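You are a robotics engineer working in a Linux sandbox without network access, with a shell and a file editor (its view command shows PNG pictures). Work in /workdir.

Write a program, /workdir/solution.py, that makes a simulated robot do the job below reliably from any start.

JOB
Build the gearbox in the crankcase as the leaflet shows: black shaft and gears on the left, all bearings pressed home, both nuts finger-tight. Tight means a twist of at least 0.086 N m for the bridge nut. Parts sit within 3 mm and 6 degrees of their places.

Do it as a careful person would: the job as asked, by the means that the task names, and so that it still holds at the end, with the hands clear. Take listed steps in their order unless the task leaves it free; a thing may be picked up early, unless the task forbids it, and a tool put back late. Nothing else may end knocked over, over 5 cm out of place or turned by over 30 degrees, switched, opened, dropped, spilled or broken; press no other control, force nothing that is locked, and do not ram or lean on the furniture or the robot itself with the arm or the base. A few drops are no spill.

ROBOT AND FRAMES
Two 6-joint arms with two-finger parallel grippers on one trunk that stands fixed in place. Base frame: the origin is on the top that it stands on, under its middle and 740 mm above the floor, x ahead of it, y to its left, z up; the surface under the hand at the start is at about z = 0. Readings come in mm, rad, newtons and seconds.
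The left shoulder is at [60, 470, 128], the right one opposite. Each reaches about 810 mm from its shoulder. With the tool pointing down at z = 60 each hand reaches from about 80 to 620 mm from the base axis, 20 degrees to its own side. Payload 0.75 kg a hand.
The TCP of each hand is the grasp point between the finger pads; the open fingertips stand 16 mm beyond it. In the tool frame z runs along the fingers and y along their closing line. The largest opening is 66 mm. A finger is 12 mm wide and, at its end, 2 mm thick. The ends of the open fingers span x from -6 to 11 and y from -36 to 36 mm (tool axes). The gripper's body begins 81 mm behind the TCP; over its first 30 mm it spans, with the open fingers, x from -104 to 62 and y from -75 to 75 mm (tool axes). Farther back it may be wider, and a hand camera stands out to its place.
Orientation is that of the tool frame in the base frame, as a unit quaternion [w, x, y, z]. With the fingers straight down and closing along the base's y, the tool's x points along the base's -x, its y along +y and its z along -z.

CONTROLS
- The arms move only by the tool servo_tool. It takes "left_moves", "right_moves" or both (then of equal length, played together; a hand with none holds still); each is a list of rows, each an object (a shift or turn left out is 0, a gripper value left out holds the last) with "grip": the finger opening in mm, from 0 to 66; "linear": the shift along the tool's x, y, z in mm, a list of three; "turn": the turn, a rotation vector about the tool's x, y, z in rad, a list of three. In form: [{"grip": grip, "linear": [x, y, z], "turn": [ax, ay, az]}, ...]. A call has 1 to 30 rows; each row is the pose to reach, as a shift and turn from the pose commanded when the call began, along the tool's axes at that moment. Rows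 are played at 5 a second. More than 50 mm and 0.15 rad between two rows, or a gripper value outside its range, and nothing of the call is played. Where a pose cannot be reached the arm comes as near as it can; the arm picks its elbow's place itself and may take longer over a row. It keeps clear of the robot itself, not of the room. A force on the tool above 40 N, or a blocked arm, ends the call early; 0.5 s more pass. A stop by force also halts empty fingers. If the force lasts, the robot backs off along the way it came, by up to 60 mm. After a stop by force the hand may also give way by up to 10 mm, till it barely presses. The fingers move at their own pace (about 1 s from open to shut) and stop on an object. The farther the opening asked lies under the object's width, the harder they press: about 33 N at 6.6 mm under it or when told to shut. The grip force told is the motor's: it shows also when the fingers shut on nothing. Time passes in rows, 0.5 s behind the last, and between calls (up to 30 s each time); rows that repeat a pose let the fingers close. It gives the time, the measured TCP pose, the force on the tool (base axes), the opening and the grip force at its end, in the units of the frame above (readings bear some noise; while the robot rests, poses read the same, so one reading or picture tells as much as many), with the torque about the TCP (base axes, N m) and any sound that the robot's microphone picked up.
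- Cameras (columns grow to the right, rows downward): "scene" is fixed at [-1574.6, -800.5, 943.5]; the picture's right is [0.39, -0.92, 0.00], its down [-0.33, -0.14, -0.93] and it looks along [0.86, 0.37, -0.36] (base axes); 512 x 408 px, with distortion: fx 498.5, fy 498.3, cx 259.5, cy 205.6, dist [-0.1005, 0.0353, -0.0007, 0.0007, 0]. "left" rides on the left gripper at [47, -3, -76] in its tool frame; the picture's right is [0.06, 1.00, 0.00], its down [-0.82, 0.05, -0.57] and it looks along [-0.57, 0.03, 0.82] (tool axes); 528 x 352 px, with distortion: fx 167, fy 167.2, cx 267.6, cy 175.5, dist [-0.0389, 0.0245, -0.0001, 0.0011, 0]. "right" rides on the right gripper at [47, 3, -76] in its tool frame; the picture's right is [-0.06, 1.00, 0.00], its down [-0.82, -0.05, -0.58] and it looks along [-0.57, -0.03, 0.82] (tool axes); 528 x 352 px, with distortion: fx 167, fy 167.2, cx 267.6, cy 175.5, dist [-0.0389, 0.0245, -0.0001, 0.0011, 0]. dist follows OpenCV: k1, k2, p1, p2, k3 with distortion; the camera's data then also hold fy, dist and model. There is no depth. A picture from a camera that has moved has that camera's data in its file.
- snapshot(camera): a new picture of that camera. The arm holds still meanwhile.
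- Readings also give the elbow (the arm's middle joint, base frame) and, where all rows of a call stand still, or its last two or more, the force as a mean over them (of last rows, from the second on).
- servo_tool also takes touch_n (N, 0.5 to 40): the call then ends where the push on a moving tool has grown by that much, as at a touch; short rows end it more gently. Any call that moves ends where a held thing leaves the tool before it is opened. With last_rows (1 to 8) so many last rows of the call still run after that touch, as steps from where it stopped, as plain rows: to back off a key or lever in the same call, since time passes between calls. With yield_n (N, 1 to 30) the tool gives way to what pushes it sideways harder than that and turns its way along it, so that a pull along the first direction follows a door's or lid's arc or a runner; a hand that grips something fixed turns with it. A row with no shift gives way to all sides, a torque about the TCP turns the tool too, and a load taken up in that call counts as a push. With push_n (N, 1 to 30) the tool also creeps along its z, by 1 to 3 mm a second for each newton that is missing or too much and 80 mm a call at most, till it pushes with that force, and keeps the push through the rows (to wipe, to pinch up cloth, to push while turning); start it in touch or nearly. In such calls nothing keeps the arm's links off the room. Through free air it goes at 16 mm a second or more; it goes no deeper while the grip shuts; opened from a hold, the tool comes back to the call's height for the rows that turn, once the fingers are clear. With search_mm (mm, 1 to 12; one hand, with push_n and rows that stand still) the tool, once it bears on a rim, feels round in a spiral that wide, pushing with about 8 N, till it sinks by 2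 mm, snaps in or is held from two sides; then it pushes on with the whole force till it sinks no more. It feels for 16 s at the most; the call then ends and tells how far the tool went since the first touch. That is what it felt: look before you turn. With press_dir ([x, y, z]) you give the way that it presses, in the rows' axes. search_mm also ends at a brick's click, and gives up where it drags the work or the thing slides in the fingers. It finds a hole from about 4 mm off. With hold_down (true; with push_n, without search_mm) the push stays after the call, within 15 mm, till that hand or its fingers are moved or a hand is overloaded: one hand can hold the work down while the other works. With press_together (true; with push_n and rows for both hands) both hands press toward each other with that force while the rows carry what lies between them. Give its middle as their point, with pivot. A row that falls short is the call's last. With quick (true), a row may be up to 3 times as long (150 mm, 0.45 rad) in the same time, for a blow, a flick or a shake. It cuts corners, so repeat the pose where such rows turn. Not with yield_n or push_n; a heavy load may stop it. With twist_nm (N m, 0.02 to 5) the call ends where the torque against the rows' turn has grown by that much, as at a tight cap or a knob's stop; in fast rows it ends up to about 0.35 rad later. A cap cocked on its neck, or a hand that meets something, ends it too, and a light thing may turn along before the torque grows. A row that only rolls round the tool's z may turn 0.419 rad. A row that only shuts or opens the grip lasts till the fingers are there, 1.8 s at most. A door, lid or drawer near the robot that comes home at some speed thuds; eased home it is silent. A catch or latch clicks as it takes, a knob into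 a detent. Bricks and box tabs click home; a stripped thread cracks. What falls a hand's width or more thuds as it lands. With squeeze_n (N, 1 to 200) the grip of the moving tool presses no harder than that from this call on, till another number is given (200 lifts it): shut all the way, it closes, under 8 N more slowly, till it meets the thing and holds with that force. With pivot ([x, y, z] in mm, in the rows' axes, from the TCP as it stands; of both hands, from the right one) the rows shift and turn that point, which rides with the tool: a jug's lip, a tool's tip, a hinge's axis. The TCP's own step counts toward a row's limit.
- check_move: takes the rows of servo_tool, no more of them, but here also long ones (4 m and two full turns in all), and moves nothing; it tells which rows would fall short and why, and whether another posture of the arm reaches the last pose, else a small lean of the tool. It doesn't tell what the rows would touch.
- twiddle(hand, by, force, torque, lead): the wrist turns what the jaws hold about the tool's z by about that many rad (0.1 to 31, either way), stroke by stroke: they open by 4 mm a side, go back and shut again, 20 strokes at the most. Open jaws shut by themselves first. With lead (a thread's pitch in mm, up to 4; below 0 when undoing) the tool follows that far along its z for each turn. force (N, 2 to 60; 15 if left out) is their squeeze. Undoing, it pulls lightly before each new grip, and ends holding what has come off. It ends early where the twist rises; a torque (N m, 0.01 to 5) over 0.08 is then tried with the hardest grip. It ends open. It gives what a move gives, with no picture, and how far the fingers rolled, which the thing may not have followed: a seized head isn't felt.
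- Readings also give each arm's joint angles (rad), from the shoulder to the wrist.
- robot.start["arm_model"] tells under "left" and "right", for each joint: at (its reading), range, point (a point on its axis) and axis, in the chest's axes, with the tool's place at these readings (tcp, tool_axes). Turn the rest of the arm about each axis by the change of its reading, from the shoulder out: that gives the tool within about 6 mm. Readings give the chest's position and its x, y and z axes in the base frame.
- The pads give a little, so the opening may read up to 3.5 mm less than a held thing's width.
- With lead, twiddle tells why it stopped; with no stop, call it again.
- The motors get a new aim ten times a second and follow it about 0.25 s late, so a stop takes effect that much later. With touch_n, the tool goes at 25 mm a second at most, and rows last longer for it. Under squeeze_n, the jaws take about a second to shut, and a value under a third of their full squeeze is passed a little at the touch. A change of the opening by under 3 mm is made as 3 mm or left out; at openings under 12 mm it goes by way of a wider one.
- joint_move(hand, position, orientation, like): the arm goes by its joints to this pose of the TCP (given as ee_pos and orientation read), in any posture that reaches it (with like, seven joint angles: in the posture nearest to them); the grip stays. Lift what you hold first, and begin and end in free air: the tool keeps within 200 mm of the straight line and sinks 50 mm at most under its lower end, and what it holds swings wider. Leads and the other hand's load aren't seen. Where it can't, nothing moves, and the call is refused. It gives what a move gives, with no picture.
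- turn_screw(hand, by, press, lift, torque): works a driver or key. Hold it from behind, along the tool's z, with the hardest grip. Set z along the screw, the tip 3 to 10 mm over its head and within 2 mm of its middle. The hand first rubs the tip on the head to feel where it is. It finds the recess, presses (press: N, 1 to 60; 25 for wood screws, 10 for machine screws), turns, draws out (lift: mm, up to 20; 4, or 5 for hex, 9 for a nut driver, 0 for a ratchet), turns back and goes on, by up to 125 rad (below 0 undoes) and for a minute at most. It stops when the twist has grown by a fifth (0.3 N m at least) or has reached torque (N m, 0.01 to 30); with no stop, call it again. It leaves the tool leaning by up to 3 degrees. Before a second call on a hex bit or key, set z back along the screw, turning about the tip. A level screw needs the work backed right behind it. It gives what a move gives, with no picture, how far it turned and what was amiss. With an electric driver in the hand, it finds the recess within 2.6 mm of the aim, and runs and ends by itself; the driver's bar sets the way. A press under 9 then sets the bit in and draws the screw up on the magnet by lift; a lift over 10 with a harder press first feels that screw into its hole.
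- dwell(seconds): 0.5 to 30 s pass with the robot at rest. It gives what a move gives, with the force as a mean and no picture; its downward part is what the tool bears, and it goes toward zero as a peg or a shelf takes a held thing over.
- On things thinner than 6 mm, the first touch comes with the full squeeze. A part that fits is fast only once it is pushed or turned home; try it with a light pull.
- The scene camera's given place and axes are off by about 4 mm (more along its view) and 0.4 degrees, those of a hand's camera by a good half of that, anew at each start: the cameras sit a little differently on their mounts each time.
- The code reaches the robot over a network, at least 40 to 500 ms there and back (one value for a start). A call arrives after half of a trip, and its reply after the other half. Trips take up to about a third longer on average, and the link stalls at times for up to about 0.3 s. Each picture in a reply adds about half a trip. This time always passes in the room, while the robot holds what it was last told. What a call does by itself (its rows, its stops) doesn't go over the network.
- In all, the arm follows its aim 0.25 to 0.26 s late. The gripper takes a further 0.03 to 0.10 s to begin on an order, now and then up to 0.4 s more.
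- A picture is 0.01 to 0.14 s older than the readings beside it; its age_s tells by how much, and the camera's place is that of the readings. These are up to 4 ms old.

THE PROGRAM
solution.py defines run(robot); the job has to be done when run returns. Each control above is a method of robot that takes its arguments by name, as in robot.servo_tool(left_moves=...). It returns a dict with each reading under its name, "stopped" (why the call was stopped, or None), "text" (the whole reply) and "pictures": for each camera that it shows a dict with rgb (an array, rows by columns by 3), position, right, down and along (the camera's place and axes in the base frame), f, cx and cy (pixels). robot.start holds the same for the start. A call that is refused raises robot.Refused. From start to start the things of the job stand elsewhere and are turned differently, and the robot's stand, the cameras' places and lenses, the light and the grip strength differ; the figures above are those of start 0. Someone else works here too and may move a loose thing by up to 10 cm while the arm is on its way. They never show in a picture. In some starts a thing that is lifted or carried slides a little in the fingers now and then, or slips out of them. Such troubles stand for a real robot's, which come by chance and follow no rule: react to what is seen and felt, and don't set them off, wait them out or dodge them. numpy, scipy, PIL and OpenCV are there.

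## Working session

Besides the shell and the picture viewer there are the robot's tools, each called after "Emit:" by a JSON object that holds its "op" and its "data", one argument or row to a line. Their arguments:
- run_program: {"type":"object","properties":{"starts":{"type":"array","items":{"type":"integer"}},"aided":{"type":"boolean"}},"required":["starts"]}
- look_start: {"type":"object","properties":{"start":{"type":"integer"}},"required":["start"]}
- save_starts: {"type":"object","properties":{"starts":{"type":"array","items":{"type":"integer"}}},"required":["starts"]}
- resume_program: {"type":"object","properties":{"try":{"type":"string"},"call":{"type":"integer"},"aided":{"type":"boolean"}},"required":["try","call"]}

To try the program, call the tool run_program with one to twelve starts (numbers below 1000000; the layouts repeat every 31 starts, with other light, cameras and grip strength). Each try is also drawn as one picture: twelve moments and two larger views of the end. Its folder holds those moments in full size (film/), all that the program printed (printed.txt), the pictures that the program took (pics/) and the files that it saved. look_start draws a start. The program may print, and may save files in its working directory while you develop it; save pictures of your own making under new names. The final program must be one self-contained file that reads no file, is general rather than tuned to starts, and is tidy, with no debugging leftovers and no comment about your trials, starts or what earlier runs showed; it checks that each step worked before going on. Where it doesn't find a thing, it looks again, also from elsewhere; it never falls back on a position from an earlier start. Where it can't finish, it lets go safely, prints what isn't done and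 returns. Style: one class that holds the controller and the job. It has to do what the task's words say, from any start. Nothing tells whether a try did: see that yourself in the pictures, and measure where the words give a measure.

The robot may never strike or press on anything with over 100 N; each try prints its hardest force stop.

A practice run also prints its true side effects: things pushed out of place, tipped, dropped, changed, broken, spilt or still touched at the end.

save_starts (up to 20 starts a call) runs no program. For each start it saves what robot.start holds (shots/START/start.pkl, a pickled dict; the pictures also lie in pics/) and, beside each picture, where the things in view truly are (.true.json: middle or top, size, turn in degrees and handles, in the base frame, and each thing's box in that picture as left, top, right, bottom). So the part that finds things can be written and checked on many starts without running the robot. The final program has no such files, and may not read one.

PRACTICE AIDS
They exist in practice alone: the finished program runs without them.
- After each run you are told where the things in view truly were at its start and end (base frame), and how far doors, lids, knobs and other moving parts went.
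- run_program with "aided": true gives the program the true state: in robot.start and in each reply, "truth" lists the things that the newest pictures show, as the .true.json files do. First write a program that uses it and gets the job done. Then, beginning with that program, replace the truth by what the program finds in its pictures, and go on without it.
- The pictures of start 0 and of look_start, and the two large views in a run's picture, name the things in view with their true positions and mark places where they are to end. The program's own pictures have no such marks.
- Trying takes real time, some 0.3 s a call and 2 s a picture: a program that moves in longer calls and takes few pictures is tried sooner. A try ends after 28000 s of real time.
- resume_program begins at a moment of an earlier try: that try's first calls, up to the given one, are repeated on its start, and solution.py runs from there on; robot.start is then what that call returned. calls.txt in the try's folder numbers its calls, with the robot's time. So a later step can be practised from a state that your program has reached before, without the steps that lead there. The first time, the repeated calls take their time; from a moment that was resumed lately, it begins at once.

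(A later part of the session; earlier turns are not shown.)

```bash
cd /workdir && head -c 29000 src/30*
```

```text
def camera_of(picture):
    return pose(picture["position"], square([picture["right"], picture["down"], picture["along"]]))


def distort(lens, points):
    k1, k2, p1, p2, k3 = lens.distortion
    x, y = points[..., 0], points[..., 1]
    r = x * x + y * y
    gain = 1 + r * (k1 + r * (k2 + r * k3))
    return np.stack([x * gain + 2 * p1 * x * y + p2 * (r + 2 * x * x),
                     y * gain + p1 * (r + 2 * y * y) + 2 * p2 * x * y], -1)


def project(view, points):
    local = carry(invert(view.camera), points)
    flat = np.clip(local[..., :2] / np.maximum(local[..., 2:], 1e-3), -2.5, 2.5)
    return distort(view.lens, flat) * view.lens.focal + view.lens.centre


def sample(view, image, points, outside=0.0):
    pixels = project(view, points).astype(np.float32)
    return cv2.remap(image, pixels[..., 0], pixels[..., 1], cv2.INTER_CUBIC, borderValue=(outside,) * 3)


def in_sight(view, points):
    """Whether these points fall in the picture and clear of the fingers."""
    pixels = np.rint(project(view, points)).astype(int)
    rows, columns = view.clear.shape
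    return view.clear[pixels[..., 1].clip(0, rows - 1), pixels[..., 0].clip(0, columns - 1)]


def unscreened(view, points):
    """Whether none of the gearbox's parts stands between these points and the camera."""
    sights = points[:, None] + unit(view.camera[:3, 3] - points)[:, None] * np.arange(4, 110, 5)[:, None]
    centres = sights.mean(0)
    near = gaps_from(centres, view.screens).min(1) < np.linalg.norm(sights - centres, axis=2).max()
    return (gaps_from(sights, view.screens[near]) > 0).all((0, 2))


def rays_to(view, points):
    return unit(carry(invert(view.camera), points))


def on_plane(camera, rays, frame):
    """Where the camera's rays meet the frame's xy plane, in that frame."""
    local = invert(frame) @ camera
    rays = rays @ local[:3, :3].T
    return local[:3, 3] - rays * (local[2, 3] / rays[..., 2:])


def radii(half, step):
    return np.linalg.norm(grid((0, 0, 0), half, step), axis=2)


def correlate(image, kernel):
    return cv2.filter2D(image, -1, kernel.astype(np.float32), borderType=cv2.BORDER_CONSTANT)


def peaks(score, points, floor, apart):
    """The score's local maxima over the floor, best first, as (score, point) to a fraction of a cell."""
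    found = []
    is_peak = (score == ndimage.maximum_filter(score, apart)) & (score > floor)
    for i, j in np.argwhere(is_peak[1:-1, 1:-1]) + 1:
        point = points[i, j].copy()
        for di, dj in ((1, 0), (0, 1)):
            before, here, after = score[i - di, j - dj], score[i, j], score[i + di, j + dj]
            point += (points[i + di, j + dj] - points[i, j]) * (after - before) / (4 * here - 2 * before - 2 * after + 1e-6)
        found.append((float(score[i, j]), point))
    return sorted(found, key=lambda entry: -entry[0])


def channel(view, axis):
    return view.rgb @ np.float32(axis)


def log_colours(rgb):
    logs = np.log(rgb + 20)
    return np.dstack([logs.mean(2), logs[..., 0] - logs[..., 1], logs[..., 2] - logs[..., 1]])


def against_bench(rgb):
    """The picture's colours less those of the green bench around each pixel."""
    colours = log_colours(rgb)
    smooth = cv2.GaussianBlur(colours, (0, 0), 1.5)
    green = (smooth[..., 1] < -.08) & (smooth[..., 2] < -.04) & (smooth[..., 2] > -.45) & (smooth[..., 0] > 4.1)
    typical = np.median(colours[green], 0) if green.sum() > 300 else np.float32([4.9, -.14, -.15])
    bench = (np.abs(smooth - typical) < (.5, .06, .06)).all(2).astype(np.float32)[..., None]
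    weight = cv2.GaussianBlur(bench, (0, 0), 20)[..., None]
    return colours - (cv2.GaussianBlur(colours * bench, (0, 0), 20) + .02 * typical) / (weight + .02)


def likeness(colours, pattern, window):
    """At each cell: the cosine between the colours under the window and the pattern, and their ratio."""
    colours, pattern = colours * COLOUR_WEIGHT, pattern * COLOUR_WEIGHT * window[..., None]
    common = sum(correlate(np.ascontiguousarray(colours[..., k]), pattern[..., k]) for k in range(3))
    power = np.maximum(correlate((colours ** 2).sum(2), window), 1e-3)
    own = (pattern ** 2).sum()
    return common / np.sqrt(power * own), common / own


def tinted(colours, tint):
    return np.float32(np.any([((colours > low) & (colours < high)).all(2) for low, high in tint], 0))


def seen_from_above(view, points):
    return in_sight(view, points) & (unit(points - view.camera[:3, 3])[..., 2] < -.6)


def rings_in(view, names, centre, half, step=1.4):
    """The ringed parts that lie flat within a square, as (name, score, frame)."""
    points = grid(np.add(centre, 9 * Z), half + 36, step)
    colours, usable = sample(view, view.colours, points), seen_from_above(view, points)
    found = []
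    for name in names:
        kind = PARTS[name]
        distance = radii(kind.radius + 2, step)
        pattern = np.full(distance.shape + (3,), SHADE, np.float32)
        for radius, colour in kind.bands[::-1]:
            pattern[distance < radius] = colour
        window = distance < kind.radius + 2
        score, strength = likeness(colours, cv2.GaussianBlur(pattern, (0, 0), 1.1 / step), window)
        whole = correlate(usable.astype(np.float32), window / window.sum()) > .9
        for value, point in peaks(score * whole * (strength > .5), points, .76, 9):
            top = pose(np.add(centre, Z * kind.height))
            point = carry(top, on_plane(view.camera, rays_to(view, point), top))
            found.append((name, value, resting(kind, np.r_[point[:2], centre[2]])))
    kept = []
    for name, value, frame in sorted(found, key=lambda entry: -entry[1] - .002 * PARTS[entry[0]].radius):
        if all(np.linalg.norm(frame[:2, 3] - other[:2, 3]) > .8 * (PARTS[name].radius + PARTS[rival].radius)
               for rival, _, other in kept):
            kept.append((name, value, frame))
    return kept


def merit(view, points):
    """How well a view shows these points."""
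    sight = points - view.camera[:3, 3]
    distance = np.linalg.norm(sight, axis=-1)
    return in_sight(view, points) * np.maximum(-sight[..., 2] / distance - .5, 0) * (250 / distance) ** 2


def fuse(views, tint, points):
    """The share of the views in which these points have that tint; NaN where fewer than two show them."""
    total, weight, count = np.zeros((3,) + points.shape[:-1], np.float32)
    for view in views:
        near = np.ix_(*map(np.unique, np.nonzero(np.abs(points - view.camera[:3, 3]).max(2) < 380)))
        if points[near].size:
            worth = merit(view, points[near])
            total[near] += worth * sample(view, tinted(view.colours, tint), points[near])
            weight[near] += worth
            count[near] += worth > 0
    return np.where(count > 1, total / (weight + 1e-9), np.nan)


def cross_section(kind, frame, points):
    """The points' distances from a part; under zero within it."""
    if not kind.length:
        return gaps_to(points, solids_of(kind, frame))
    sides = ConvexHull(carry(frame, kind.face[:, :3])[:, :2]).equations
    return (points[..., :2] @ sides[:, :2].T + sides[:, 2]).max(-1)


def shapes_in(views, kind, tilt, points):
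    """Where on a grid a part that rests at that tilt fills a patch of its tint, as (score, frame)."""
    yaws = np.arange(0, 3.1 if kind.length else 6.2 if tilt else .1, np.pi / 24)
    stances = [resting(kind, 0 * Z, yaw, tilt) for yaw in yaws]
    rise, size = 2 * middle(kind, stances[0])[2], np.hypot(kind.length / 2 + kind.radius, kind.height / 2) + 8
    levels = np.linspace(0, rise, 1 + 2 * max(1, int(rise / 14)))[1::2]
    slices, found = np.array([fuse(views, kind.tint, points + Z * level) for level in levels]), []
    surely, maybe = np.nan_to_num(slices), np.nan_to_num(slices, nan=1)
    for stance in stances:
        cuts = cross_section(kind, stance, np.array([grid(Z * level, size, MAP_STEP) for level in levels]))
        inside, around = (cuts < 0) & (radii(size, MAP_STEP) >= (0 if tilt else kind.bore)), (cuts > 2.5) & (cuts < 7)
        score = sum(map(correlate, surely, inside / inside.sum())) - sum(map(correlate, maybe, around / around.sum()))
        if score.max() > .4:
            found += [(value, shifted(stance, point)) for value, point in peaks(score, points, .4, 13)]
    return found


def distinct(kind, shapes):
    """The shapes, best first, without those that are much like a better one."""
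    kept = []
    for score, frame in sorted(shapes, key=lambda shape: -shape[0]):
        if all(np.linalg.norm(middle(kind, frame) - middle(kind, other)) > 10 + kind.height / 4 or frame[:3, 2] @ other[:3, 2] < .5
               for other in kept):
            kept.append(frame)
            yield score, frame


def edges(view, image, points, normals, span):
    """For each point: how far along its normal the image rises most steeply, and how steeply."""
    steps = np.arange(-span, span + .1, .25)
    values = sample(view, image, points[:, None] + normals[:, None] * steps[:, None])
    slopes = ndimage.gaussian_filter1d(values, 1.3, axis=1, order=1, mode="nearest") * 4
    rows, best = np.arange(len(points)), slopes[:, 1:-1].argmax(1) + 1
    before, here, after = slopes[rows, best - 1], slopes[rows, best], slopes[rows, best + 1]
    offsets = steps[best] + .25 * (after - before) / np.maximum(4 * here - 2 * before - 2 * after, 1e-6)
    sound = (here >= before) & (here >= after) & in_sight(view, points)
    return np.where(sound, offsets, 0), np.where(sound, here, 0)


def ring_rays(view, ring, frame, span=1.75, count=32):
    """Rays to the middle line of a coloured ring that lies about in the frame's xy plane."""
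    axis, inner, outer = ring
    image, spokes = channel(view, axis), circle(count) @ frame[:3, :3].T
    inside, rise = edges(view, image, frame[:3, 3] + spokes * inner, spokes, span)
    outside, fall = edges(view, image, frame[:3, 3] + spokes * outer, -spokes, span)
    contrast = np.minimum(rise, fall)
    good = (contrast > max(3, .35 * np.percentile(contrast, 80))) & (np.abs(inside + outside) < 1.5)
    middle = (inner + inside + outer - outside) / 2
    return rays_to(view, frame[:3, 3] + spokes * middle[:, None])[good]


def robust(errors, scale):
    return 1 / np.sqrt(1 + (errors / scale) ** 2)


def plane_slopes(camera, points, normals, up=Z):
    """How points seen on a plane move along their normals when the camera shifts and turns."""
    sight = points - camera[:3, 3]
    along = normals - up * ((normals * sight).sum(1) / (sight @ up))[:, None]
    return np.c_[along, np.cross(sight, along)]


def fit_ring(view, ring, frame, restraint, spans=(2.5, 1.5, 1.5)):
    """The pose of a ring near the frame, and the share of it that shows there."""
    radius, start, change = (ring[1] + ring[2]) / 2, frame, np.zeros(6)
    for span in spans:
        rays = ring_rays(view, ring, frame, span)
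        if len(rays) < 12:
            return frame, 0.0
        for _ in range(4):
            seen = on_plane(view.camera, rays, frame)
            errors = np.linalg.norm(seen, axis=1) - radius
            along = plane_slopes(invert(frame) @ view.camera, seen, unit(seen))[:, :3]
            weights = robust(errors, .4) / .2
            slopes = np.r_[np.c_[along, np.cross(seen, along)] * weights[:, None], restraint]
            change += np.linalg.lstsq(slopes, np.r_[errors * weights, -restraint @ change], rcond=None)[0]
            frame = start @ pose(change[:3], turn(change[3:]))
    return frame, (np.abs(errors) < .45).sum() / 26


def meets(kind, eye, points):
    """Whether the lines of sight from the eye through these points meet a turned part (all in its frame)."""
    rays, hit = points - eye, np.zeros(points.shape[:-1], bool)
    nearest = -(rays[..., :2] @ eye[:2]) / (rays[..., :2] ** 2).sum(-1)
    for radius, top, bottom in sections(kind):
        ends = np.sort([(-depth - eye[2]) / (rays[..., 2] + 1e-9) for depth in (top, bottom)], 0)
        hit |= np.linalg.norm(eye[:2] + rays[..., :2] * np.clip(nearest, *ends)[..., None], axis=-1) < radius
    return hit


def turned_outline(kind, eye):
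    """Points on a turned part's outline as the eye sees it, and their outward normals (all in its frame)."""
    marks, bearing = [], np.arctan2(eye[1], eye[0])
    for radius, top, bottom in sections(kind):
        opened = np.arccos(min(1, radius / np.hypot(*eye[:2])))
        for side in (turn(Z * (bearing + opened))[:, 0], turn(Z * (bearing - opened))[:, 0]):
            marks += [np.r_[side * radius - Z * depth, side] for depth in np.arange(top + 1.5, bottom - 1, 2.5)]
        spokes = circle(int(3 * radius))
        for depth, way in ((top, Z), (bottom, -Z)):
            rim = spokes * radius - Z * depth
            across = unit(np.cross(np.cross(Z, spokes), rim - eye))
            marks += list(np.c_[rim, across * np.sign((across * (spokes + way)).sum(1))[:, None]])
    marks = np.array(marks)
    return marks[~meets(kind, eye, marks[:, :3] + .3 * marks[:, 3:]) & ~meets(kind, eye, marks[:, :3] + 2 * marks[:, 3:])]


def bore_outline(kind, eye):
    """The same for what shows through its bore."""
    spokes, depths = np.tile(circle(24), (2, 1)), np.repeat([.4, kind.height - .4], 24)
    rim = spokes * kind.bore - Z * depths[:, None]
    rays = rim - .3 * spokes - eye
    other_end = eye + rays * ((depths - kind.height - eye[2]) / rays[:, 2])[:, None]
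    return np.c_[rim, unit(np.cross(np.cross(Z, spokes), rays))][np.linalg.norm(other_end[:, :2], axis=1) < kind.bore]


def plate_outline(kind, eye):
    """The same for a plate: the foot of the walls that face the eye, and the top of the others."""
    normals = kind.face[:, 3:]
    points = kind.face[:, :3] - Z * kind.wall * (((eye - kind.face[:, :3]) * normals).sum(1) > 0)[:, None]
    return np.c_[points, unit(np.cross(np.cross(normals, Z), points - eye))]


def outline(view, kind, frame):
    eye = carry(invert(frame), view.camera[:3, 3])
    marks = turned_outline(kind, eye) if kind.face is None else plate_outline(kind, eye)
    if kind.bore:
        marks = np.r_[marks, bore_outline(kind, eye)]
    return carry(frame, marks[:, :3]), marks[:, 3:] @ frame[:3, :3].T


def shown_face(view, kind, frame):
    """The pose of that face of a ringed part which the view shows, if it shows one well."""
    facing = unit(view.camera[:3, 3] - middle(kind, frame)) @ frame[:3, 2]
    return frame @ pose(-Z * kind.height * (facing < 0)) if kind.rings and abs(facing) > .3 else None


def colour_edges(view, points, normals, span):
    """For each point: how far along its normal the colour changes most, and how much."""
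    steps = np.arange(-span - .5, span + .6, .25)
    line = points[:, None] + normals[:, None] * steps[:, None]
    rgb = sample(view, view.rgb, line).clip(0) + 20
    colours = rgb @ EDGE_AXES / rgb.mean((1, 2), keepdims=True)
    slopes = np.linalg.norm(ndimage.gaussian_filter1d(colours, 2, axis=1, order=1, mode="nearest"), axis=2) * 4
    best = (slopes * (1 - .3 * (steps / span) ** 2)).argmax(1).clip(1, len(steps) - 2)
    before, here, after = (slopes[np.arange(len(points)), best + k] for k in (-1, 0, 1))
    offsets = steps[best] + np.clip(.25 * (after - before) / np.maximum(4 * here - 2 * before - 2 * after, 1e-6), -.3, .3)
    return offsets, here * (np.abs(offsets) < span)


def outline_edges(view, kind, frame, span):
    """A row for each point of a part's outline that shows: how it moves with the part, the offset and the strength
    of the picture's edge there, and whether the part's tint lies within."""
    grain = max(1, np.linalg.norm(middle(kind, frame) - view.camera[:3, 3]) / 130)
    face = shown_face(view, kind, frame)
    if face is None:
        points, normals = outline(view, kind, frame)
        offsets, strength = colour_edges(view, points, normals * grain, span)
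    else:
        (axis, inner, outer), spokes = kind.rings[0], circle(32) @ face[:3, :3].T
        points, spokes = face[:3, 3] + np.r_[spokes * inner, spokes * outer], np.r_[spokes, -spokes]
        normals = unit(np.cross(np.cross(face[:3, 2], spokes), points - view.camera[:3, 3]))
        normals *= np.sign((normals * spokes).sum(1))[:, None]
        offsets, strength = edges(view, channel(view, axis) / view.rgb.mean(), points, normals * grain, span)
    filled = tinted(sample(view, view.colours, (points - 2 * normals)[None]), kind.tint)[0]
    shown = in_sight(view, points) & unscreened(view, points)
    points, normals = carry(invert(frame), points), normals @ frame[:3, :3] / grain
    return np.c_[normals, np.cross(points, normals), offsets, strength, filled][shown]


def fit_outline(views, kind, frame, restraint):
    """The pose near the frame at which a part's outline lies on the pictures' edges, and the share that does."""
    start, change = frame, np.zeros(6)
    for span in (4, 2.5, 1.5, 1.5) if len(views) == 1 else (6, 4, 2.5, 1.5, 1.5):
        rows = np.vstack([outline_edges(view, kind, frame, span) for view in views])
        if len(rows) < 12:
            return frame, 0.0
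        slopes, (offsets, strength, filled), step = rows[:, :6], rows[:, 6:].T, np.zeros(6)
        for _ in range(5):
            misses = offsets - slopes @ step
            weights = np.clip(strength / .08 - .2, 0, 1) * robust(misses, span / 4) ** 2
            step += np.linalg.lstsq(np.r_[slopes * weights[:, None], restraint],
                                    np.r_[misses * weights, -restraint @ (change + step)], rcond=None)[0]
        change += step
        frame = start @ pose(change[:3], turn(change[3:]))
    good, normals = (np.abs(misses) < .6) & (strength > .06), slopes[:, :3]
    some, whole = (part.T @ part + .2 * np.eye(3) for part in (normals[good], normals))
    weakest_way = np.linalg.eigvals(np.linalg.solve(whole, some)).real.min()
    return frame, (good.mean() + weakest_way) / 2 * min(1, .3 + filled.mean())


def restraint_of(frame, spread, pivot):
    """What a shift and turn in the frame cost, the spread being along and about the pivot's axes."""
    local = invert(pivot) @ frame
    rows = np.kron(np.eye(2), local[:3, :3])
    rows[:3, 3:] = np.cross(local[:3, 3], local[:3, :3].T).T
    return rows / np.array(spread)[:, None]


def best_fit(views, kind, frames, spread, pivot=None):
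    """The pose of a part that is about in one of these frames, and how well it fits.

    Poses far beyond the spread, or from frames after the first, have to fit clearly better."""
    if kind is PARTS["sprocket"]:
        frames = [frame @ pose(axes=turn(Z * quarter * np.pi / 26)) for frame in frames for quarter in (0, 1, -1, 2)]
    fits = []
    for index, (frame, slack) in enumerate([(frames[0], 1)] + [(frame, 5) for frame in frames]):
        restraint = restraint_of(frame, spread, pose(frame[:3, 3]) if pivot is None else pivot) / slack
        if kind.rings and len(views) == 1 and unit(carry(invert(frame), views[0].camera[:3, 3]))[2] > .45:
            fitted, share = max((fit_ring(views[0], ring, frame, restraint) for ring in kind.rings), key=lambda fit: fit[1])
        else:
            fitted, share = fit_outline(views, kind, frame, restraint)
        fits.append((share - .1 * min(index, 2), fitted, share))
    return max(fits, key=lambda fit: fit[0])[1:]


def measure(view, kind, frames, spread, pivot=None):
    """That pose, if it fits well enough, else None."""
    fitted, share = best_fit([view], kind, frames, spread, pivot)
    return fitted if share > .42 else None


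def agreement(views, kind, frame, spread):
    """A part's pose, put right in the clearest of the views, and how well two of them bear it out."""
    clearest = sorted(views, key=lambda view: -merit(view, middle(kind, frame)))[:4]
    fitted, _ = best_fit(clearest, kind, [frame], spread)
    return fitted, sum(sorted(best_fit([view], kind, [fitted], SAME)[1] for view in clearest)[-2:]) / 2


def telling_image(view, kind):
    """The picture in the colour of a part's ring, or its colours and where they are the part's; NaN on the fingers."""
    if kind.rings:
        image = channel(view, kind.rings[0][0]) / view.rgb.mean()
    else:
        image = np.dstack([view.colours * COLOUR_WEIGHT, tinted(view.colours, kind.tint)])
    image = cv2.GaussianBlur(image, (0, 0), .8)
    image[~view.clear] = np.nan
    return image


def prominence(view, image, kind, frame, shifts):
    """How clearly a part's ring or outline stands out in that image, for each shift of its frame."""
    if kind.rings:
        face, (_, inner, outer) = shown_face(view, kind, frame), kind.rings[0]
        if face is None:
            return np.zeros(len(shifts))
        ring, *beside = (sample(view, image, shifts[:, None] + carry(face, circle(16) * radius))
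                         for radius in ((inner + outer) / 2, inner - 2, outer + 2))
        return np.nan_to_num(np.clip((ring - np.maximum(*beside)) / .2, -.3, 1)).mean(1)
    points, normals = (marks[np.linspace(0, len(marks) - 1, 24, dtype=int)] for marks in outline(view, kind, frame))
    inside, outside = (sample(view, image, shifts[:, None] + points + normals * step) for step in (-1.8, 2.5))
    contrast = np.minimum(np.linalg.norm((inside - outside)[..., :3], axis=2) / .3, 1)
    return np.nan_to_num(contrast * inside[..., 3] * (1 - outside[..., 3] / 2)).mean(1)


def strays_in(views, kind, point, half, solids, posts):
    """Where within half of a point a part shows that has come to rest on the solids or on a post, as (score, frame)."""
    size = half + np.hypot(kind.radius + kind.length / 2, kind.height / 2)
    cells = grid(point * (1, 1, 0), size, VOXEL)[:, :, None] + Z * np.arange(-10, 165, VOXEL)[:, None]
    within = (np.abs(cells - point)[..., :2].max(-1) < half) & (cells[..., 2] > 0) & (cells[..., 2] < 140)
    bulky = solids[(solids[:, 15] > 9) | (solids[:, 14] < 6) | (solids[:, 12] > 0)]
    gaps = np.array([gaps_to(layer, np.r_[bulky, [solid(pose(), 3000, 100)]]) for layer in cells])
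    on_post = np.linalg.norm(cells[..., None, :2] - posts[:, :2], axis=-1).min(-1) < VOXEL
    images, found = [telling_image(view, kind) for view in views], []
    for stance in stances(kind):
        free = within.copy()
        for *offset, size in np.unique(np.rint(carry_balls(stance, balls_of(kind)) / (VOXEL, VOXEL, VOXEL, 1)), axis=0):
            free &= np.roll(gaps > size - 1.3, -np.array(offset, int), (0, 1, 2))
        places = cells[free & (on_post | ~np.roll(free, 1, 2))]
        tiles = (places[:, :2] - cells[0, 0, 0, :2]) // 90 @ (1, 100)
        for tile in (places[tiles == number] for number in np.unique(tiles)):
            centre = tile.mean(0)
            scores = [prominence(view, image, kind, shifted(stance, centre), tile - centre) for view, image in zip(views, images)]
            score = np.sort(scores, 0)[-3:].mean(0)
            found.append((score.max(), shifted(stance, tile[score.argmax()])))
    return found


def dark_dots(view, centre, half, floor=.78):
    """Bolt holes: dark dots on a light ground, on the level of the centre."""
    points, distance = grid(centre, half + 7, .6), radii(6, .6)
    grey = sample(view, channel(view, LIGHT), points)
    window = distance < 6
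    dot = cv2.GaussianBlur((distance > 2.6).astype(np.float32), (0, 0), 1.2)
    dot = (dot - dot[window].mean()) * window
    mean = correlate(grey, window / window.sum())
    spread = np.sqrt(np.maximum(correlate(grey * grey, window) - mean ** 2 * window.sum(), 1))
    common = correlate(grey, dot)
    score = common / spread / np.linalg.norm(dot) * (common / (dot ** 2).sum() > .3 * mean + 10)
    inside = (np.abs(points - centre).max(2) < half + .7) & in_sight(view, points)
    return [point for _, point in peaks(score * inside, points, floor, 13)]


def refine_camera(view, rays, points, spread):
    """The camera's pose that puts the rays on the points, within spread of its present one; the misses."""
    change, level = np.zeros(6), pose(Z * points[0, 2])
    for _ in range(8):
        camera = nudged(view.camera, change)
        seen = carry(level, on_plane(camera, rays, level))
        misses = np.linalg.norm(seen - points, axis=1)
        weights = np.tile(robust(misses, max(.4, 2 * np.median(misses))) / .2, 2)
        slopes = np.vstack([plane_slopes(camera, seen, np.tile(axis, (len(seen), 1))) for axis in (X, Y)])
        errors = (points - seen)[:, :2].T.ravel()
        change += np.linalg.lstsq(np.r_[slopes * weights[:, None], np.diag(1 / np.array(spread))],
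                                  np.r_[errors * weights, -change / spread], rcond=None)[0]
    return nudged(view.camera, change), misses


def match_bolt_holes(view, centre, half):
    """Finds the crankcase's pattern of holes unaided: its rough frame and {hole number: ray}, or None."""
    dots = np.array(dark_dots(view, np.r_[centre[:2], RIM_Z], half)[:40]).reshape(-1, 3)
    seen, model = dots[:, :2] @ (1, 1j), BOLT_HOLES @ (1, 1j)
    guesses = []
    for a, b in zip(*np.triu_indices(len(model), 1)):
        scales = (seen[None] - seen[:, None]) / (model[b] - model[a])
        for i, j in np.argwhere((np.abs(np.log(np.abs(scales) + 1e-9)) < .25) & (np.abs(np.angle(scales)) < .8)):
            gaps = np.abs((model - model[a])[:, None] * scales[i, j] + seen[i] - seen)
            guesses.append((np.exp(-(gaps.min(1) / 9) ** 2).sum(), gaps))
    for _, gaps in sorted(guesses, key=lambda guess: -guess[0])[:8]:
        holes = np.flatnonzero(gaps.min(1) < 14)
        if len(holes) < 5:
            continue
        matches = gaps.argmin(1)[holes]
        scale, origin = np.polyfit(model[holes], seen[matches], 1)
        case = pose((origin.real, origin.imag, 0), turn(Z * np.angle(scale)))
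        rays = rays_to(view, dots[matches])
        _, misses = refine_camera(view, rays, bolt_holes(case)[holes], [40] * 3 + [.15] * 3)
        if (misses < .8).sum() >= 5:
            return case, {hole: ray for hole, ray, miss in zip(holes, rays, misses) if miss < .8}
    return None


def bolt_holes(case):
    return carry(case, np.c_[BOLT_HOLES, np.full(len(BOLT_HOLES), RIM_Z)])


def track_bolt_holes(view, case, reach):
    """{hole number: ray} for the holes that show within reach of where they should."""
    rays = {}
    for number, hole in enumerate(bolt_holes(case)):
        sight = hole - view.camera[:3, 3]
        if unit(sight)[2] < -.5 and np.linalg.norm(sight) < 380 and in_sight(view, hole):
            dots = dark_dots(view, hole, reach)
            if dots:
                rays[number] = rays_to(view, dots[0])
    return rays


def clear_of(view, bodies):
    """Which pixels are well clear of the picture's border and of these convex bodies, given by their corners."""
    mask = np.ones(view.rgb.shape[:2], np.uint8)
    for corners in bodies:
        cv2.fillConvexPoly(mask, np.rint(cv2.convexHull(project(view, corners).astype(np.float32))).astype(np.int32), 0)
    mask[[0, -1]] = mask[:, [0, -1]] = 0
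    return cv2.erode(mask, np.ones((5, 5), np.uint8)) > 0


def clear_of_fingers(view):
    both = carry(view.camera @ invert(true_mount(view.arm)), fingers(view.width))
    return clear_of(view, [finger[first:first + 8] for finger in both for first in (0, 4, 8)])


class Failure(Exception):
    """A step that did not work, and how many of its attempts that uses up."""

    def __init__(self, text, weight=1):
        super().__init__(text)
        self.weight = weight
```

```bash
cd /workdir && tail -c +29001 src/30*; cat src/40* src/45* src/50*
```

```text
class Gearbox:
    """The controller of the two arms, and the job."""

    def __init__(self, robot):
        self.robot = robot
        self.arms = [self.new_arm(side) for side in ("left", "right")]
        self.case, self.case_views, self.snapped = None, [], False
        self.things, self.fitted, self.sightings, self.duds, self.leads = [], [], [], [], {}
        self.far_bench, self.walls = np.zeros(FAR_BENCH.shape[:2]), []
        self.note(robot.start)
        for arm in self.arms:
            arm.command = arm.angles.copy()
            arm.mount = invert(chain(arm, arm.angles)[0]) @ camera_of(robot.start["pictures"][arm.side])

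    # Moving.

    def new_arm(self, side):
        model, chest = self.robot.start["arm_model"][side], np.round(self.robot.start["chest position"])
        points = np.array(model["point"])[JOINTS] + chest
        return Record(side=side, sign=1 if side == "left" else -1, axes=unit(np.array(model["axis"])[JOINTS]),
                      points=points, zero=np.array(model["at"])[JOINTS], limits=np.array(model["range"])[JOINTS],
                      tool=pose(model["tcp"] + chest, square(model["tool_axes"])), shoulder=points[1],
                      calibration=np.zeros(len(CALIBRATION_SPREAD)), held=None, load=None, way=None, parked=False,
                      sense=np.sign(np.dot(model["axis"][6], model["tool_axes"][2])), tip=TIP * Z, ways=np.zeros(6), steps=0, fix=pose(), midline=0.0)

    def note(self, reply):
        """Takes over a reply's readings; the tool's pose gives steadier angles than the joints' own."""
        for arm in self.arms:
            w, x, y, z = reply[arm.side + "_orientation"]
            tool = pose(reply[arm.side + "_ee_pos"], Rotation.from_quat([x, y, z, w]).as_matrix())
            angles = np.array(reply[arm.side + "_joint angles"])[JOINTS]
            solved = solve_chain(arm, tool, angles)
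            arm.angles = angles if solved is None else solved
            arm.width = reply[arm.side + "_gripper_width"]
            arm.force = np.array(reply[arm.side + "_wrist_force"])

    def call(self, control, **arguments):
        self.reply = getattr(self.robot, control)(**arguments)
        self.note(self.reply)
        self.snapped |= "snap" in self.reply["text"]
        return self.reply["stopped"]

    def play(self, arm, waypoints, grip=None, rest=1, stride=45.0, **options):
        """Commands the arm through these joint angles; gives the reason if it was stopped."""
        path, arm.steps = [arm.command], 0
        for goal in waypoints:
            path += list(np.linspace(path[-1], goal, rows_between(arm, path[-1], goal, stride) + 1)[1:])
        path = path[1:] or path
        for first in range(0, len(path), 20):
            chunk = path[first:first + 20] + [path[-1]] * (rest if first + 20 >= len(path) else 0)
            origin = invert(chain(arm, arm.command)[0])
            steps = [origin @ chain(arm, angles)[0] for angles in chunk]
            rows = [{"linear": step[:3, 3].tolist(), "turn": turn_vector(step[:3, :3]).tolist()} for step in steps]
            if grip is not None:
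                rows = [dict(row, grip=float(grip)) for row in rows]
            stopped = self.call("servo_tool", **{arm.side + "_moves": rows}, **options)
            arm.command = arm.angles.copy() if stopped else chunk[-1]
            if arm.load and arm.width < PARTS[arm.load.name].width - 5:
                raise Failure(f"the {self.lose(arm).name} slipped in the fingers")
            if stopped:
                return stopped
        return None

    def roll(self, arm, *angles, pace=.4, **options):
        """Turns the hand about its own axis to one angle after the other; gives the reason if it was stopped."""
        rows = [{"turn": [0, 0, part]} for start, end in zip((0, *angles), angles)
                for part in np.linspace(start, end, 2 + int(abs(end - start) / pace))[1:].tolist()]
        stopped = self.call("servo_tool", **{arm.side + "_moves": rows + rows[-1:]}, **options)
        arm.command = arm.angles.copy() if stopped else arm.command + np.eye(6)[5] * angles[-1] * arm.sense
        return stopped

    def reach(self, arm, goal):
        angles = joint_angles(arm, goal, 15)
        if angles is None:
            raise Failure(f"the {arm.side} arm is at the end of its reach")
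        return angles

    def shift(self, arm, goal, force=(0, 0, 0), via=(), **options):
        """Moves to the goal, each joint being commanded past it by its friction and by what the force takes."""
        angles, start = self.reach(arm, goal), via[-1] if len(via) else arm.angles
        tool, axes, points = chain(arm, angles)
        load = twists(axes, points, tool[:3, 3])[:3].T @ force / STIFFNESS
        ahead = angles + load - start
        lead = np.sign(ahead) * DEAD_BAND * (np.abs(ahead) > STILL)
        return self.play(arm, [*via, start + lead, angles + load + lead], **options)

    def steer(self, arm, goal, via=(), **options):
        """A move in free air, after which the way that each joint went tells where its command lies."""
        start = via[-1] if len(via) else arm.angles
        stopped = self.shift(arm, goal, via=via, **options)
        if not stopped and np.linalg.norm(arm.force * (.5, .5, 1)) > CONTACT:
            return "blocked"
        if not stopped:
            arm.ways = np.sign(arm.angles - start) * (np.abs(arm.angles - start) > 2 * STILL)
            arm.command = arm.angles + np.where(arm.ways, arm.ways * DEAD_BAND,
                                                np.clip(arm.command - arm.angles, -DEAD_BAND, DEAD_BAND))
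        return stopped

    def lower(self, arm, goal, *heights, **options):
        """Comes down to these heights over the goal, step by step, and gives how far it is off the last.

        The joints keep their ways, so that their slack stays the same and the scatter of the steps averages out.
        Waist and shoulder would lose a small turn in their friction; the other joints make up for them."""
        for height in heights:
            stop, start, steps = shifted(goal, Z * height), arm.angles, min(arm.steps + 1, 4)
            angles, shoulder = self.reach(arm, stop), self.reach(arm, goal)[1] - start[1]
            still = np.zeros(6, bool)
            still[0] = abs(angles[0] - start[0]) < (1.5 if steps == 1 else 4) * DEAD_BAND[0]
            still[1] = shoulder > -3 * DEAD_BAND[1] and (angles[1] < start[1] if arm.ways[1] > 0 else shoulder < DEAD_BAND[1])
            tool, axes, points = chain(arm, angles + arm.calibration[5:11])
            slopes = twists(axes, points, carry(tool, arm.tip)) * np.array([1, 1, 1, 20, 20, 20])[:, None]
            angles[~still] += np.linalg.lstsq(slopes[:, ~still], slopes @ ((angles - start) * still), rcond=None)[0]
            ways = np.where(np.abs(angles - start) > REVERSAL, np.sign(angles - start), arm.ways)
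            ways[1] = 1 if shoulder > -3 * DEAD_BAND[1] else -1
            arm.ways = np.where(still, arm.ways, ways)
            held = np.r_[(arm.command[0] + start[0]) / 2, arm.command[1:]]
            self.play(arm, [np.where(still, held, angles + ways * DEAD_BAND)], **{"stride": 10, **options})
            going = ((arm.angles - start) * ways > 2 * STILL) & ~still
            slack = arm.command - arm.angles
            error = ways * going * DEAD_BAND - slack
            arm.command = np.where(going | (DEAD_BAND < DEAD_BAND[0]), arm.command + error / np.r_[1, [steps] * 5],
                                   arm.angles + np.clip(slack, -DEAD_BAND, DEAD_BAND))
            arm.steps = steps
        return carry(self.tool(arm), arm.tip) - carry(stop, arm.tip)

    # Keeping clear.

    def fixtures(self):
        """The solids of the robot and the gearbox."""
        found = [solid(pose(600 * Z), 50, 600)] + ([] if self.case is None else case_solids(self.case))
        for arm in self.arms:
            foot = arm.shoulder * (1, 1, 0)
            found += [solid(pose(foot + 75 * Z), 115, 75), solid(pose(foot + 190 * Z), 85, 190)]
        return found + [body for thing in self.fitted for body in solids_of(PARTS[thing.name], thing.frame)]

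    def solids(self, skip=None, walls=True):
        """All that stands on the bench, as far as it is known."""
        found = self.fixtures() + self.walls * walls
        for thing in self.things:
            if thing is not skip and not any(thing is arm.load for arm in self.arms):
                found += solids_of(PARTS[thing.name], thing.frame)
        return np.array(found)

    def shape(self, arm, grip=None):
        """Balls that fill the hand and its load, in the tool's frame, while the fingers move to that opening."""
        if arm.load:
            return np.r_[hand_balls(arm.width), carry_balls(arm.held, balls_of(PARTS[arm.load.name]))]
        grip = arm.width if grip is None else grip
        return np.vstack([hand_balls(width) for width in np.linspace(grip, arm.width, 1 + int((abs(grip - arm.width) + 17) / 20))])

    def raised(self, arm, angles, height):
        """The joint angles with the hand and its load over that height, drawn in if need be."""
        tool = true_tool(arm, angles)
        balls = carry_balls(tool, self.shape(arm))
        rise = max(0, height - (balls[:, 2] - balls[:, 3]).min())
        inward = unit((arm.shoulder - tool[:3, 3]) * (1, 1, 0))
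        for drawn in range(0, 200, 20):
            found = joint_angles(arm, shifted(tool, Z * rise + inward * drawn))
            if found is not None:
                return found
        return angles

    def home(self, arm):
        return tool_pose(arm.shoulder * (1, 1, 0) + (270, -40 * arm.sign, 265), 0)

    def route(self, arm, angles, gap, heights):
        """The stops of the lowest way to these joint angles that keeps its margin, which is less next to its ends."""
        def spare(via):
            stops = [arm.angles, *via, angles]
            path = np.vstack([np.linspace(a, b, 2 + rows_between(arm, a, b, 18)) for a, b in zip(stops, stops[1:])])
            gaps, places = np.array([gap(posture) for posture in path]), np.array([chain(arm, at)[0][:2, 3] for at in path])
            margins = [gaps[end] - 2 + .15 * np.linalg.norm(places - places[end], axis=1) for end in (0, -1)]
            return (gaps - np.minimum(MARGIN, np.min(margins, 0))).min()

        routes = [[]] if len(heights) > 1 else []
        for height in heights:
            up, over = self.raised(arm, arm.angles, height), self.raised(arm, angles, height)
            routes += [[up], [over], [up, over]] if len(heights) > 1 else [[up, over]]
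        routes.append([up, joint_angles(arm, self.home(arm)), over])
        via = next((route for route in routes if spare(route) > 0), None)
        return [stop for stop in (max(routes, key=spare) if via is None else via) for _ in range(2)]

    def travel(self, arm, goal, grip=None, room=-np.inf):
        """Goes to a pose if it has that room, by a high way if the low one proves blocked; tells whether it did."""
        angles, shape = joint_angles(arm, goal), self.shape(arm, grip)
        solids = np.r_[self.solids(), [solid(pose(), 3000, 100)]]

        def gap(posture):
            return clearance(arm_balls(arm, posture, shape), solids)

        if angles is None or gap(angles) < room:
            return False
        for other in self.arms:
            if other is not arm and not other.parked:
                self.park(other)
        arm.parked = False
        return any(not self.steer(arm, goal, via=self.route(arm, angles, gap, heights), rest=3, grip=grip)
                   for heights in (ROUTE_HEIGHTS, ROUTE_HEIGHTS[-1:]))

    def park(self, arm):
        arm.parked = True
        self.travel(arm, self.home(arm))
        arm.parked = True

    # Looking and calibrating.

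    def look(self, arm):
        """A new picture of the arm's camera, with where that camera truly is."""
        picture = self.robot.snapshot(camera=arm.side)["pictures"][arm.side]
        angles = solve_chain(arm, camera_of(picture) @ invert(arm.mount), arm.angles)
        if angles is not None:
            arm.angles = angles
        lens = Record(focal=np.array([picture["f"], picture["fy"]]), centre=np.array([picture["cx"], picture["cy"]]),
                      distortion=picture["dist"])
        rgb = np.asarray(picture["rgb"], np.float32)
        view = Record(arm=arm, angles=arm.angles, width=arm.width, camera=true_camera(arm, arm.angles)[0], lens=lens, rgb=rgb,
                      colours=against_bench(rgb), screens=np.array(self.fixtures()))
        view.clear = clear_of_fingers(view)
        return view

    def look_from(self, arm, position, yaw, lean=0.0, roll=0.0):
        goal = tool_pose(position, yaw, lean) @ pose(axes=turn(X * roll))
        return self.look(arm) if self.travel(arm, goal) else None

    def record(self, view, marks, rays):
        """Keeps rays to bolt holes (by number) or parts for the calibration, and fits it anew."""
        if marks:
            self.sightings.append(Record(arm=view.arm, angles=view.angles, marks=marks, rays=np.array(rays)))
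            self.calibrate()
            view.camera = true_camera(view.arm, view.angles)[0]

    def calibrate(self):
        """Fits both arms' errors and the places of the crankcase and the parts to all the sightings."""
        size = len(CALIBRATION_SPREAD)
        parts = {id(mark): mark for seen in self.sightings for mark in seen.marks if isinstance(mark, Record)}
        columns = {key: 2 * size + 3 + 2 * index for index, key in enumerate(parts)}
        spread = np.r_[CALIBRATION_SPREAD, CALIBRATION_SPREAD, np.full(3 + 2 * len(parts), 1e3)]
        for scale in (8, 2, .8, .8):
            normal, pull = np.diag(spread ** -2), np.zeros(len(spread))
            pull[:2 * size] = -np.concatenate([arm.calibration for arm in self.arms]) / spread[:2 * size] ** 2
            holes = bolt_holes(self.case)
            for seen in self.sightings:
                camera, slopes = true_camera(seen.arm, seen.angles)
                points = np.array([mark.frame[:3, 3] if id(mark) in parts else holes[mark] for mark in seen.marks])
                rays = seen.rays @ camera[:3, :3].T
                hits = camera[:3, 3] + rays * ((points[:, 2] - camera[2, 3]) / rays[:, 2])[:, None]
                doubt = np.linalg.norm(hits - camera[:3, 3], axis=1) / -rays[:, 2] / 900 + .15
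                weights = robust(np.linalg.norm(points - hits, axis=1), scale * doubt / .4) / doubt
                for axis in (0, 1):
                    rows, first = np.zeros((len(points), len(spread))), 0 if seen.arm is self.arms[0] else size
                    rows[:, first:first + size] = plane_slopes(camera, hits, np.eye(3)[[axis] * len(hits)]) @ slopes
                    for row, mark, point in zip(rows, seen.marks, points):
                        if id(mark) in parts:
                            row[columns[id(mark)] + axis] = -1
                        else:
                            row[2 * size + axis] = -1
                            row[2 * size + 2] = -np.cross(Z, point - self.case[:3, 3])[axis]
                    rows *= weights[:, None]
                    normal += rows.T @ rows
                    pull += rows.T @ ((points - hits)[:, axis] * weights)
            change = np.linalg.solve(normal, pull)
            for index, arm in enumerate(self.arms):
                arm.calibration = arm.calibration + change[index * size:(index + 1) * size]
            x, y, yaw = change[2 * size:2 * size + 3]
            self.case = nudged(self.case, np.array([x, y, 0, 0, 0, yaw]))
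            for key, part in parts.items():
                part.frame = shifted(part.frame, np.r_[change[columns[key]:columns[key] + 2], 0])

    def sight_case(self, view):
        """Records the bolt holes that show in the view; gives their number."""
        if self.case is not None and sum(seen.arm is view.arm for seen in self.sightings) >= 3:
            rays = track_bolt_holes(view, self.case, 8)
        else:
            centre = np.r_[CASE_AHEAD, view.camera[1, 3], 0] if self.case is None else self.case[:3, 3]
            match = match_bolt_holes(view, centre, 230)
            if match is None:
                return 0
            rays = match[1]
            if self.case is None:
                self.case = match[0]
        self.record(view, list(rays), list(rays.values()))
        return len(rays)

    def sight_rings(self, view):
        """Lists the ringed parts that show in the view, and records them."""
        found = self.list_rings(view, RINGED)
        self.record(view, [thing for thing, _ in found], [rays_to(view, frame[:3, 3]) for _, frame in found])

    def find_case(self, arm):
        """Scans along the bench till the crankcase's holes show."""
        first = [] if self.case is None else [self.case[1, 3]] * 2
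        for index, side in enumerate(first + [arm.sign * side for side in (60, -60, 180, 0, 120, -120, 260, -180)]):
            for swing in (-.6, .9):
                view = self.look_at(np.array([CASE_AHEAD, side, RIM_Z]), arm.sign * swing * (1 + index % 2), [arm], 150)
                if view and self.sight_case(view):
                    return True
        return False

    def survey(self, arm):
        """Views of the crankcase and of the arm's half of the bench, with the wrist turned all ways."""
        if not self.find_case(arm):
            raise Failure("the crankcase was not found", ATTEMPTS // 2)
        views = []
        for stand in CASE_STANDS + BENCH_STANDS:
            ahead, side, swing, lean, roll = stand
            if stand in CASE_STANDS:
                point = carry(self.case, (ahead, arm.sign * side, RIM_Z))
                view = self.look_at(point, arm.sign * swing, [arm], 135, lean, arm.sign * roll)
            else:
                view = self.look_from(arm, (ahead, arm.sign * side, 170), arm.sign * swing, lean, arm.sign * roll)
            if view:
                self.sight_case(view)
                self.sight_rings(view)
                views.append(view)
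                self.case_views += [view] * (stand in CASE_STANDS)
        return views
```

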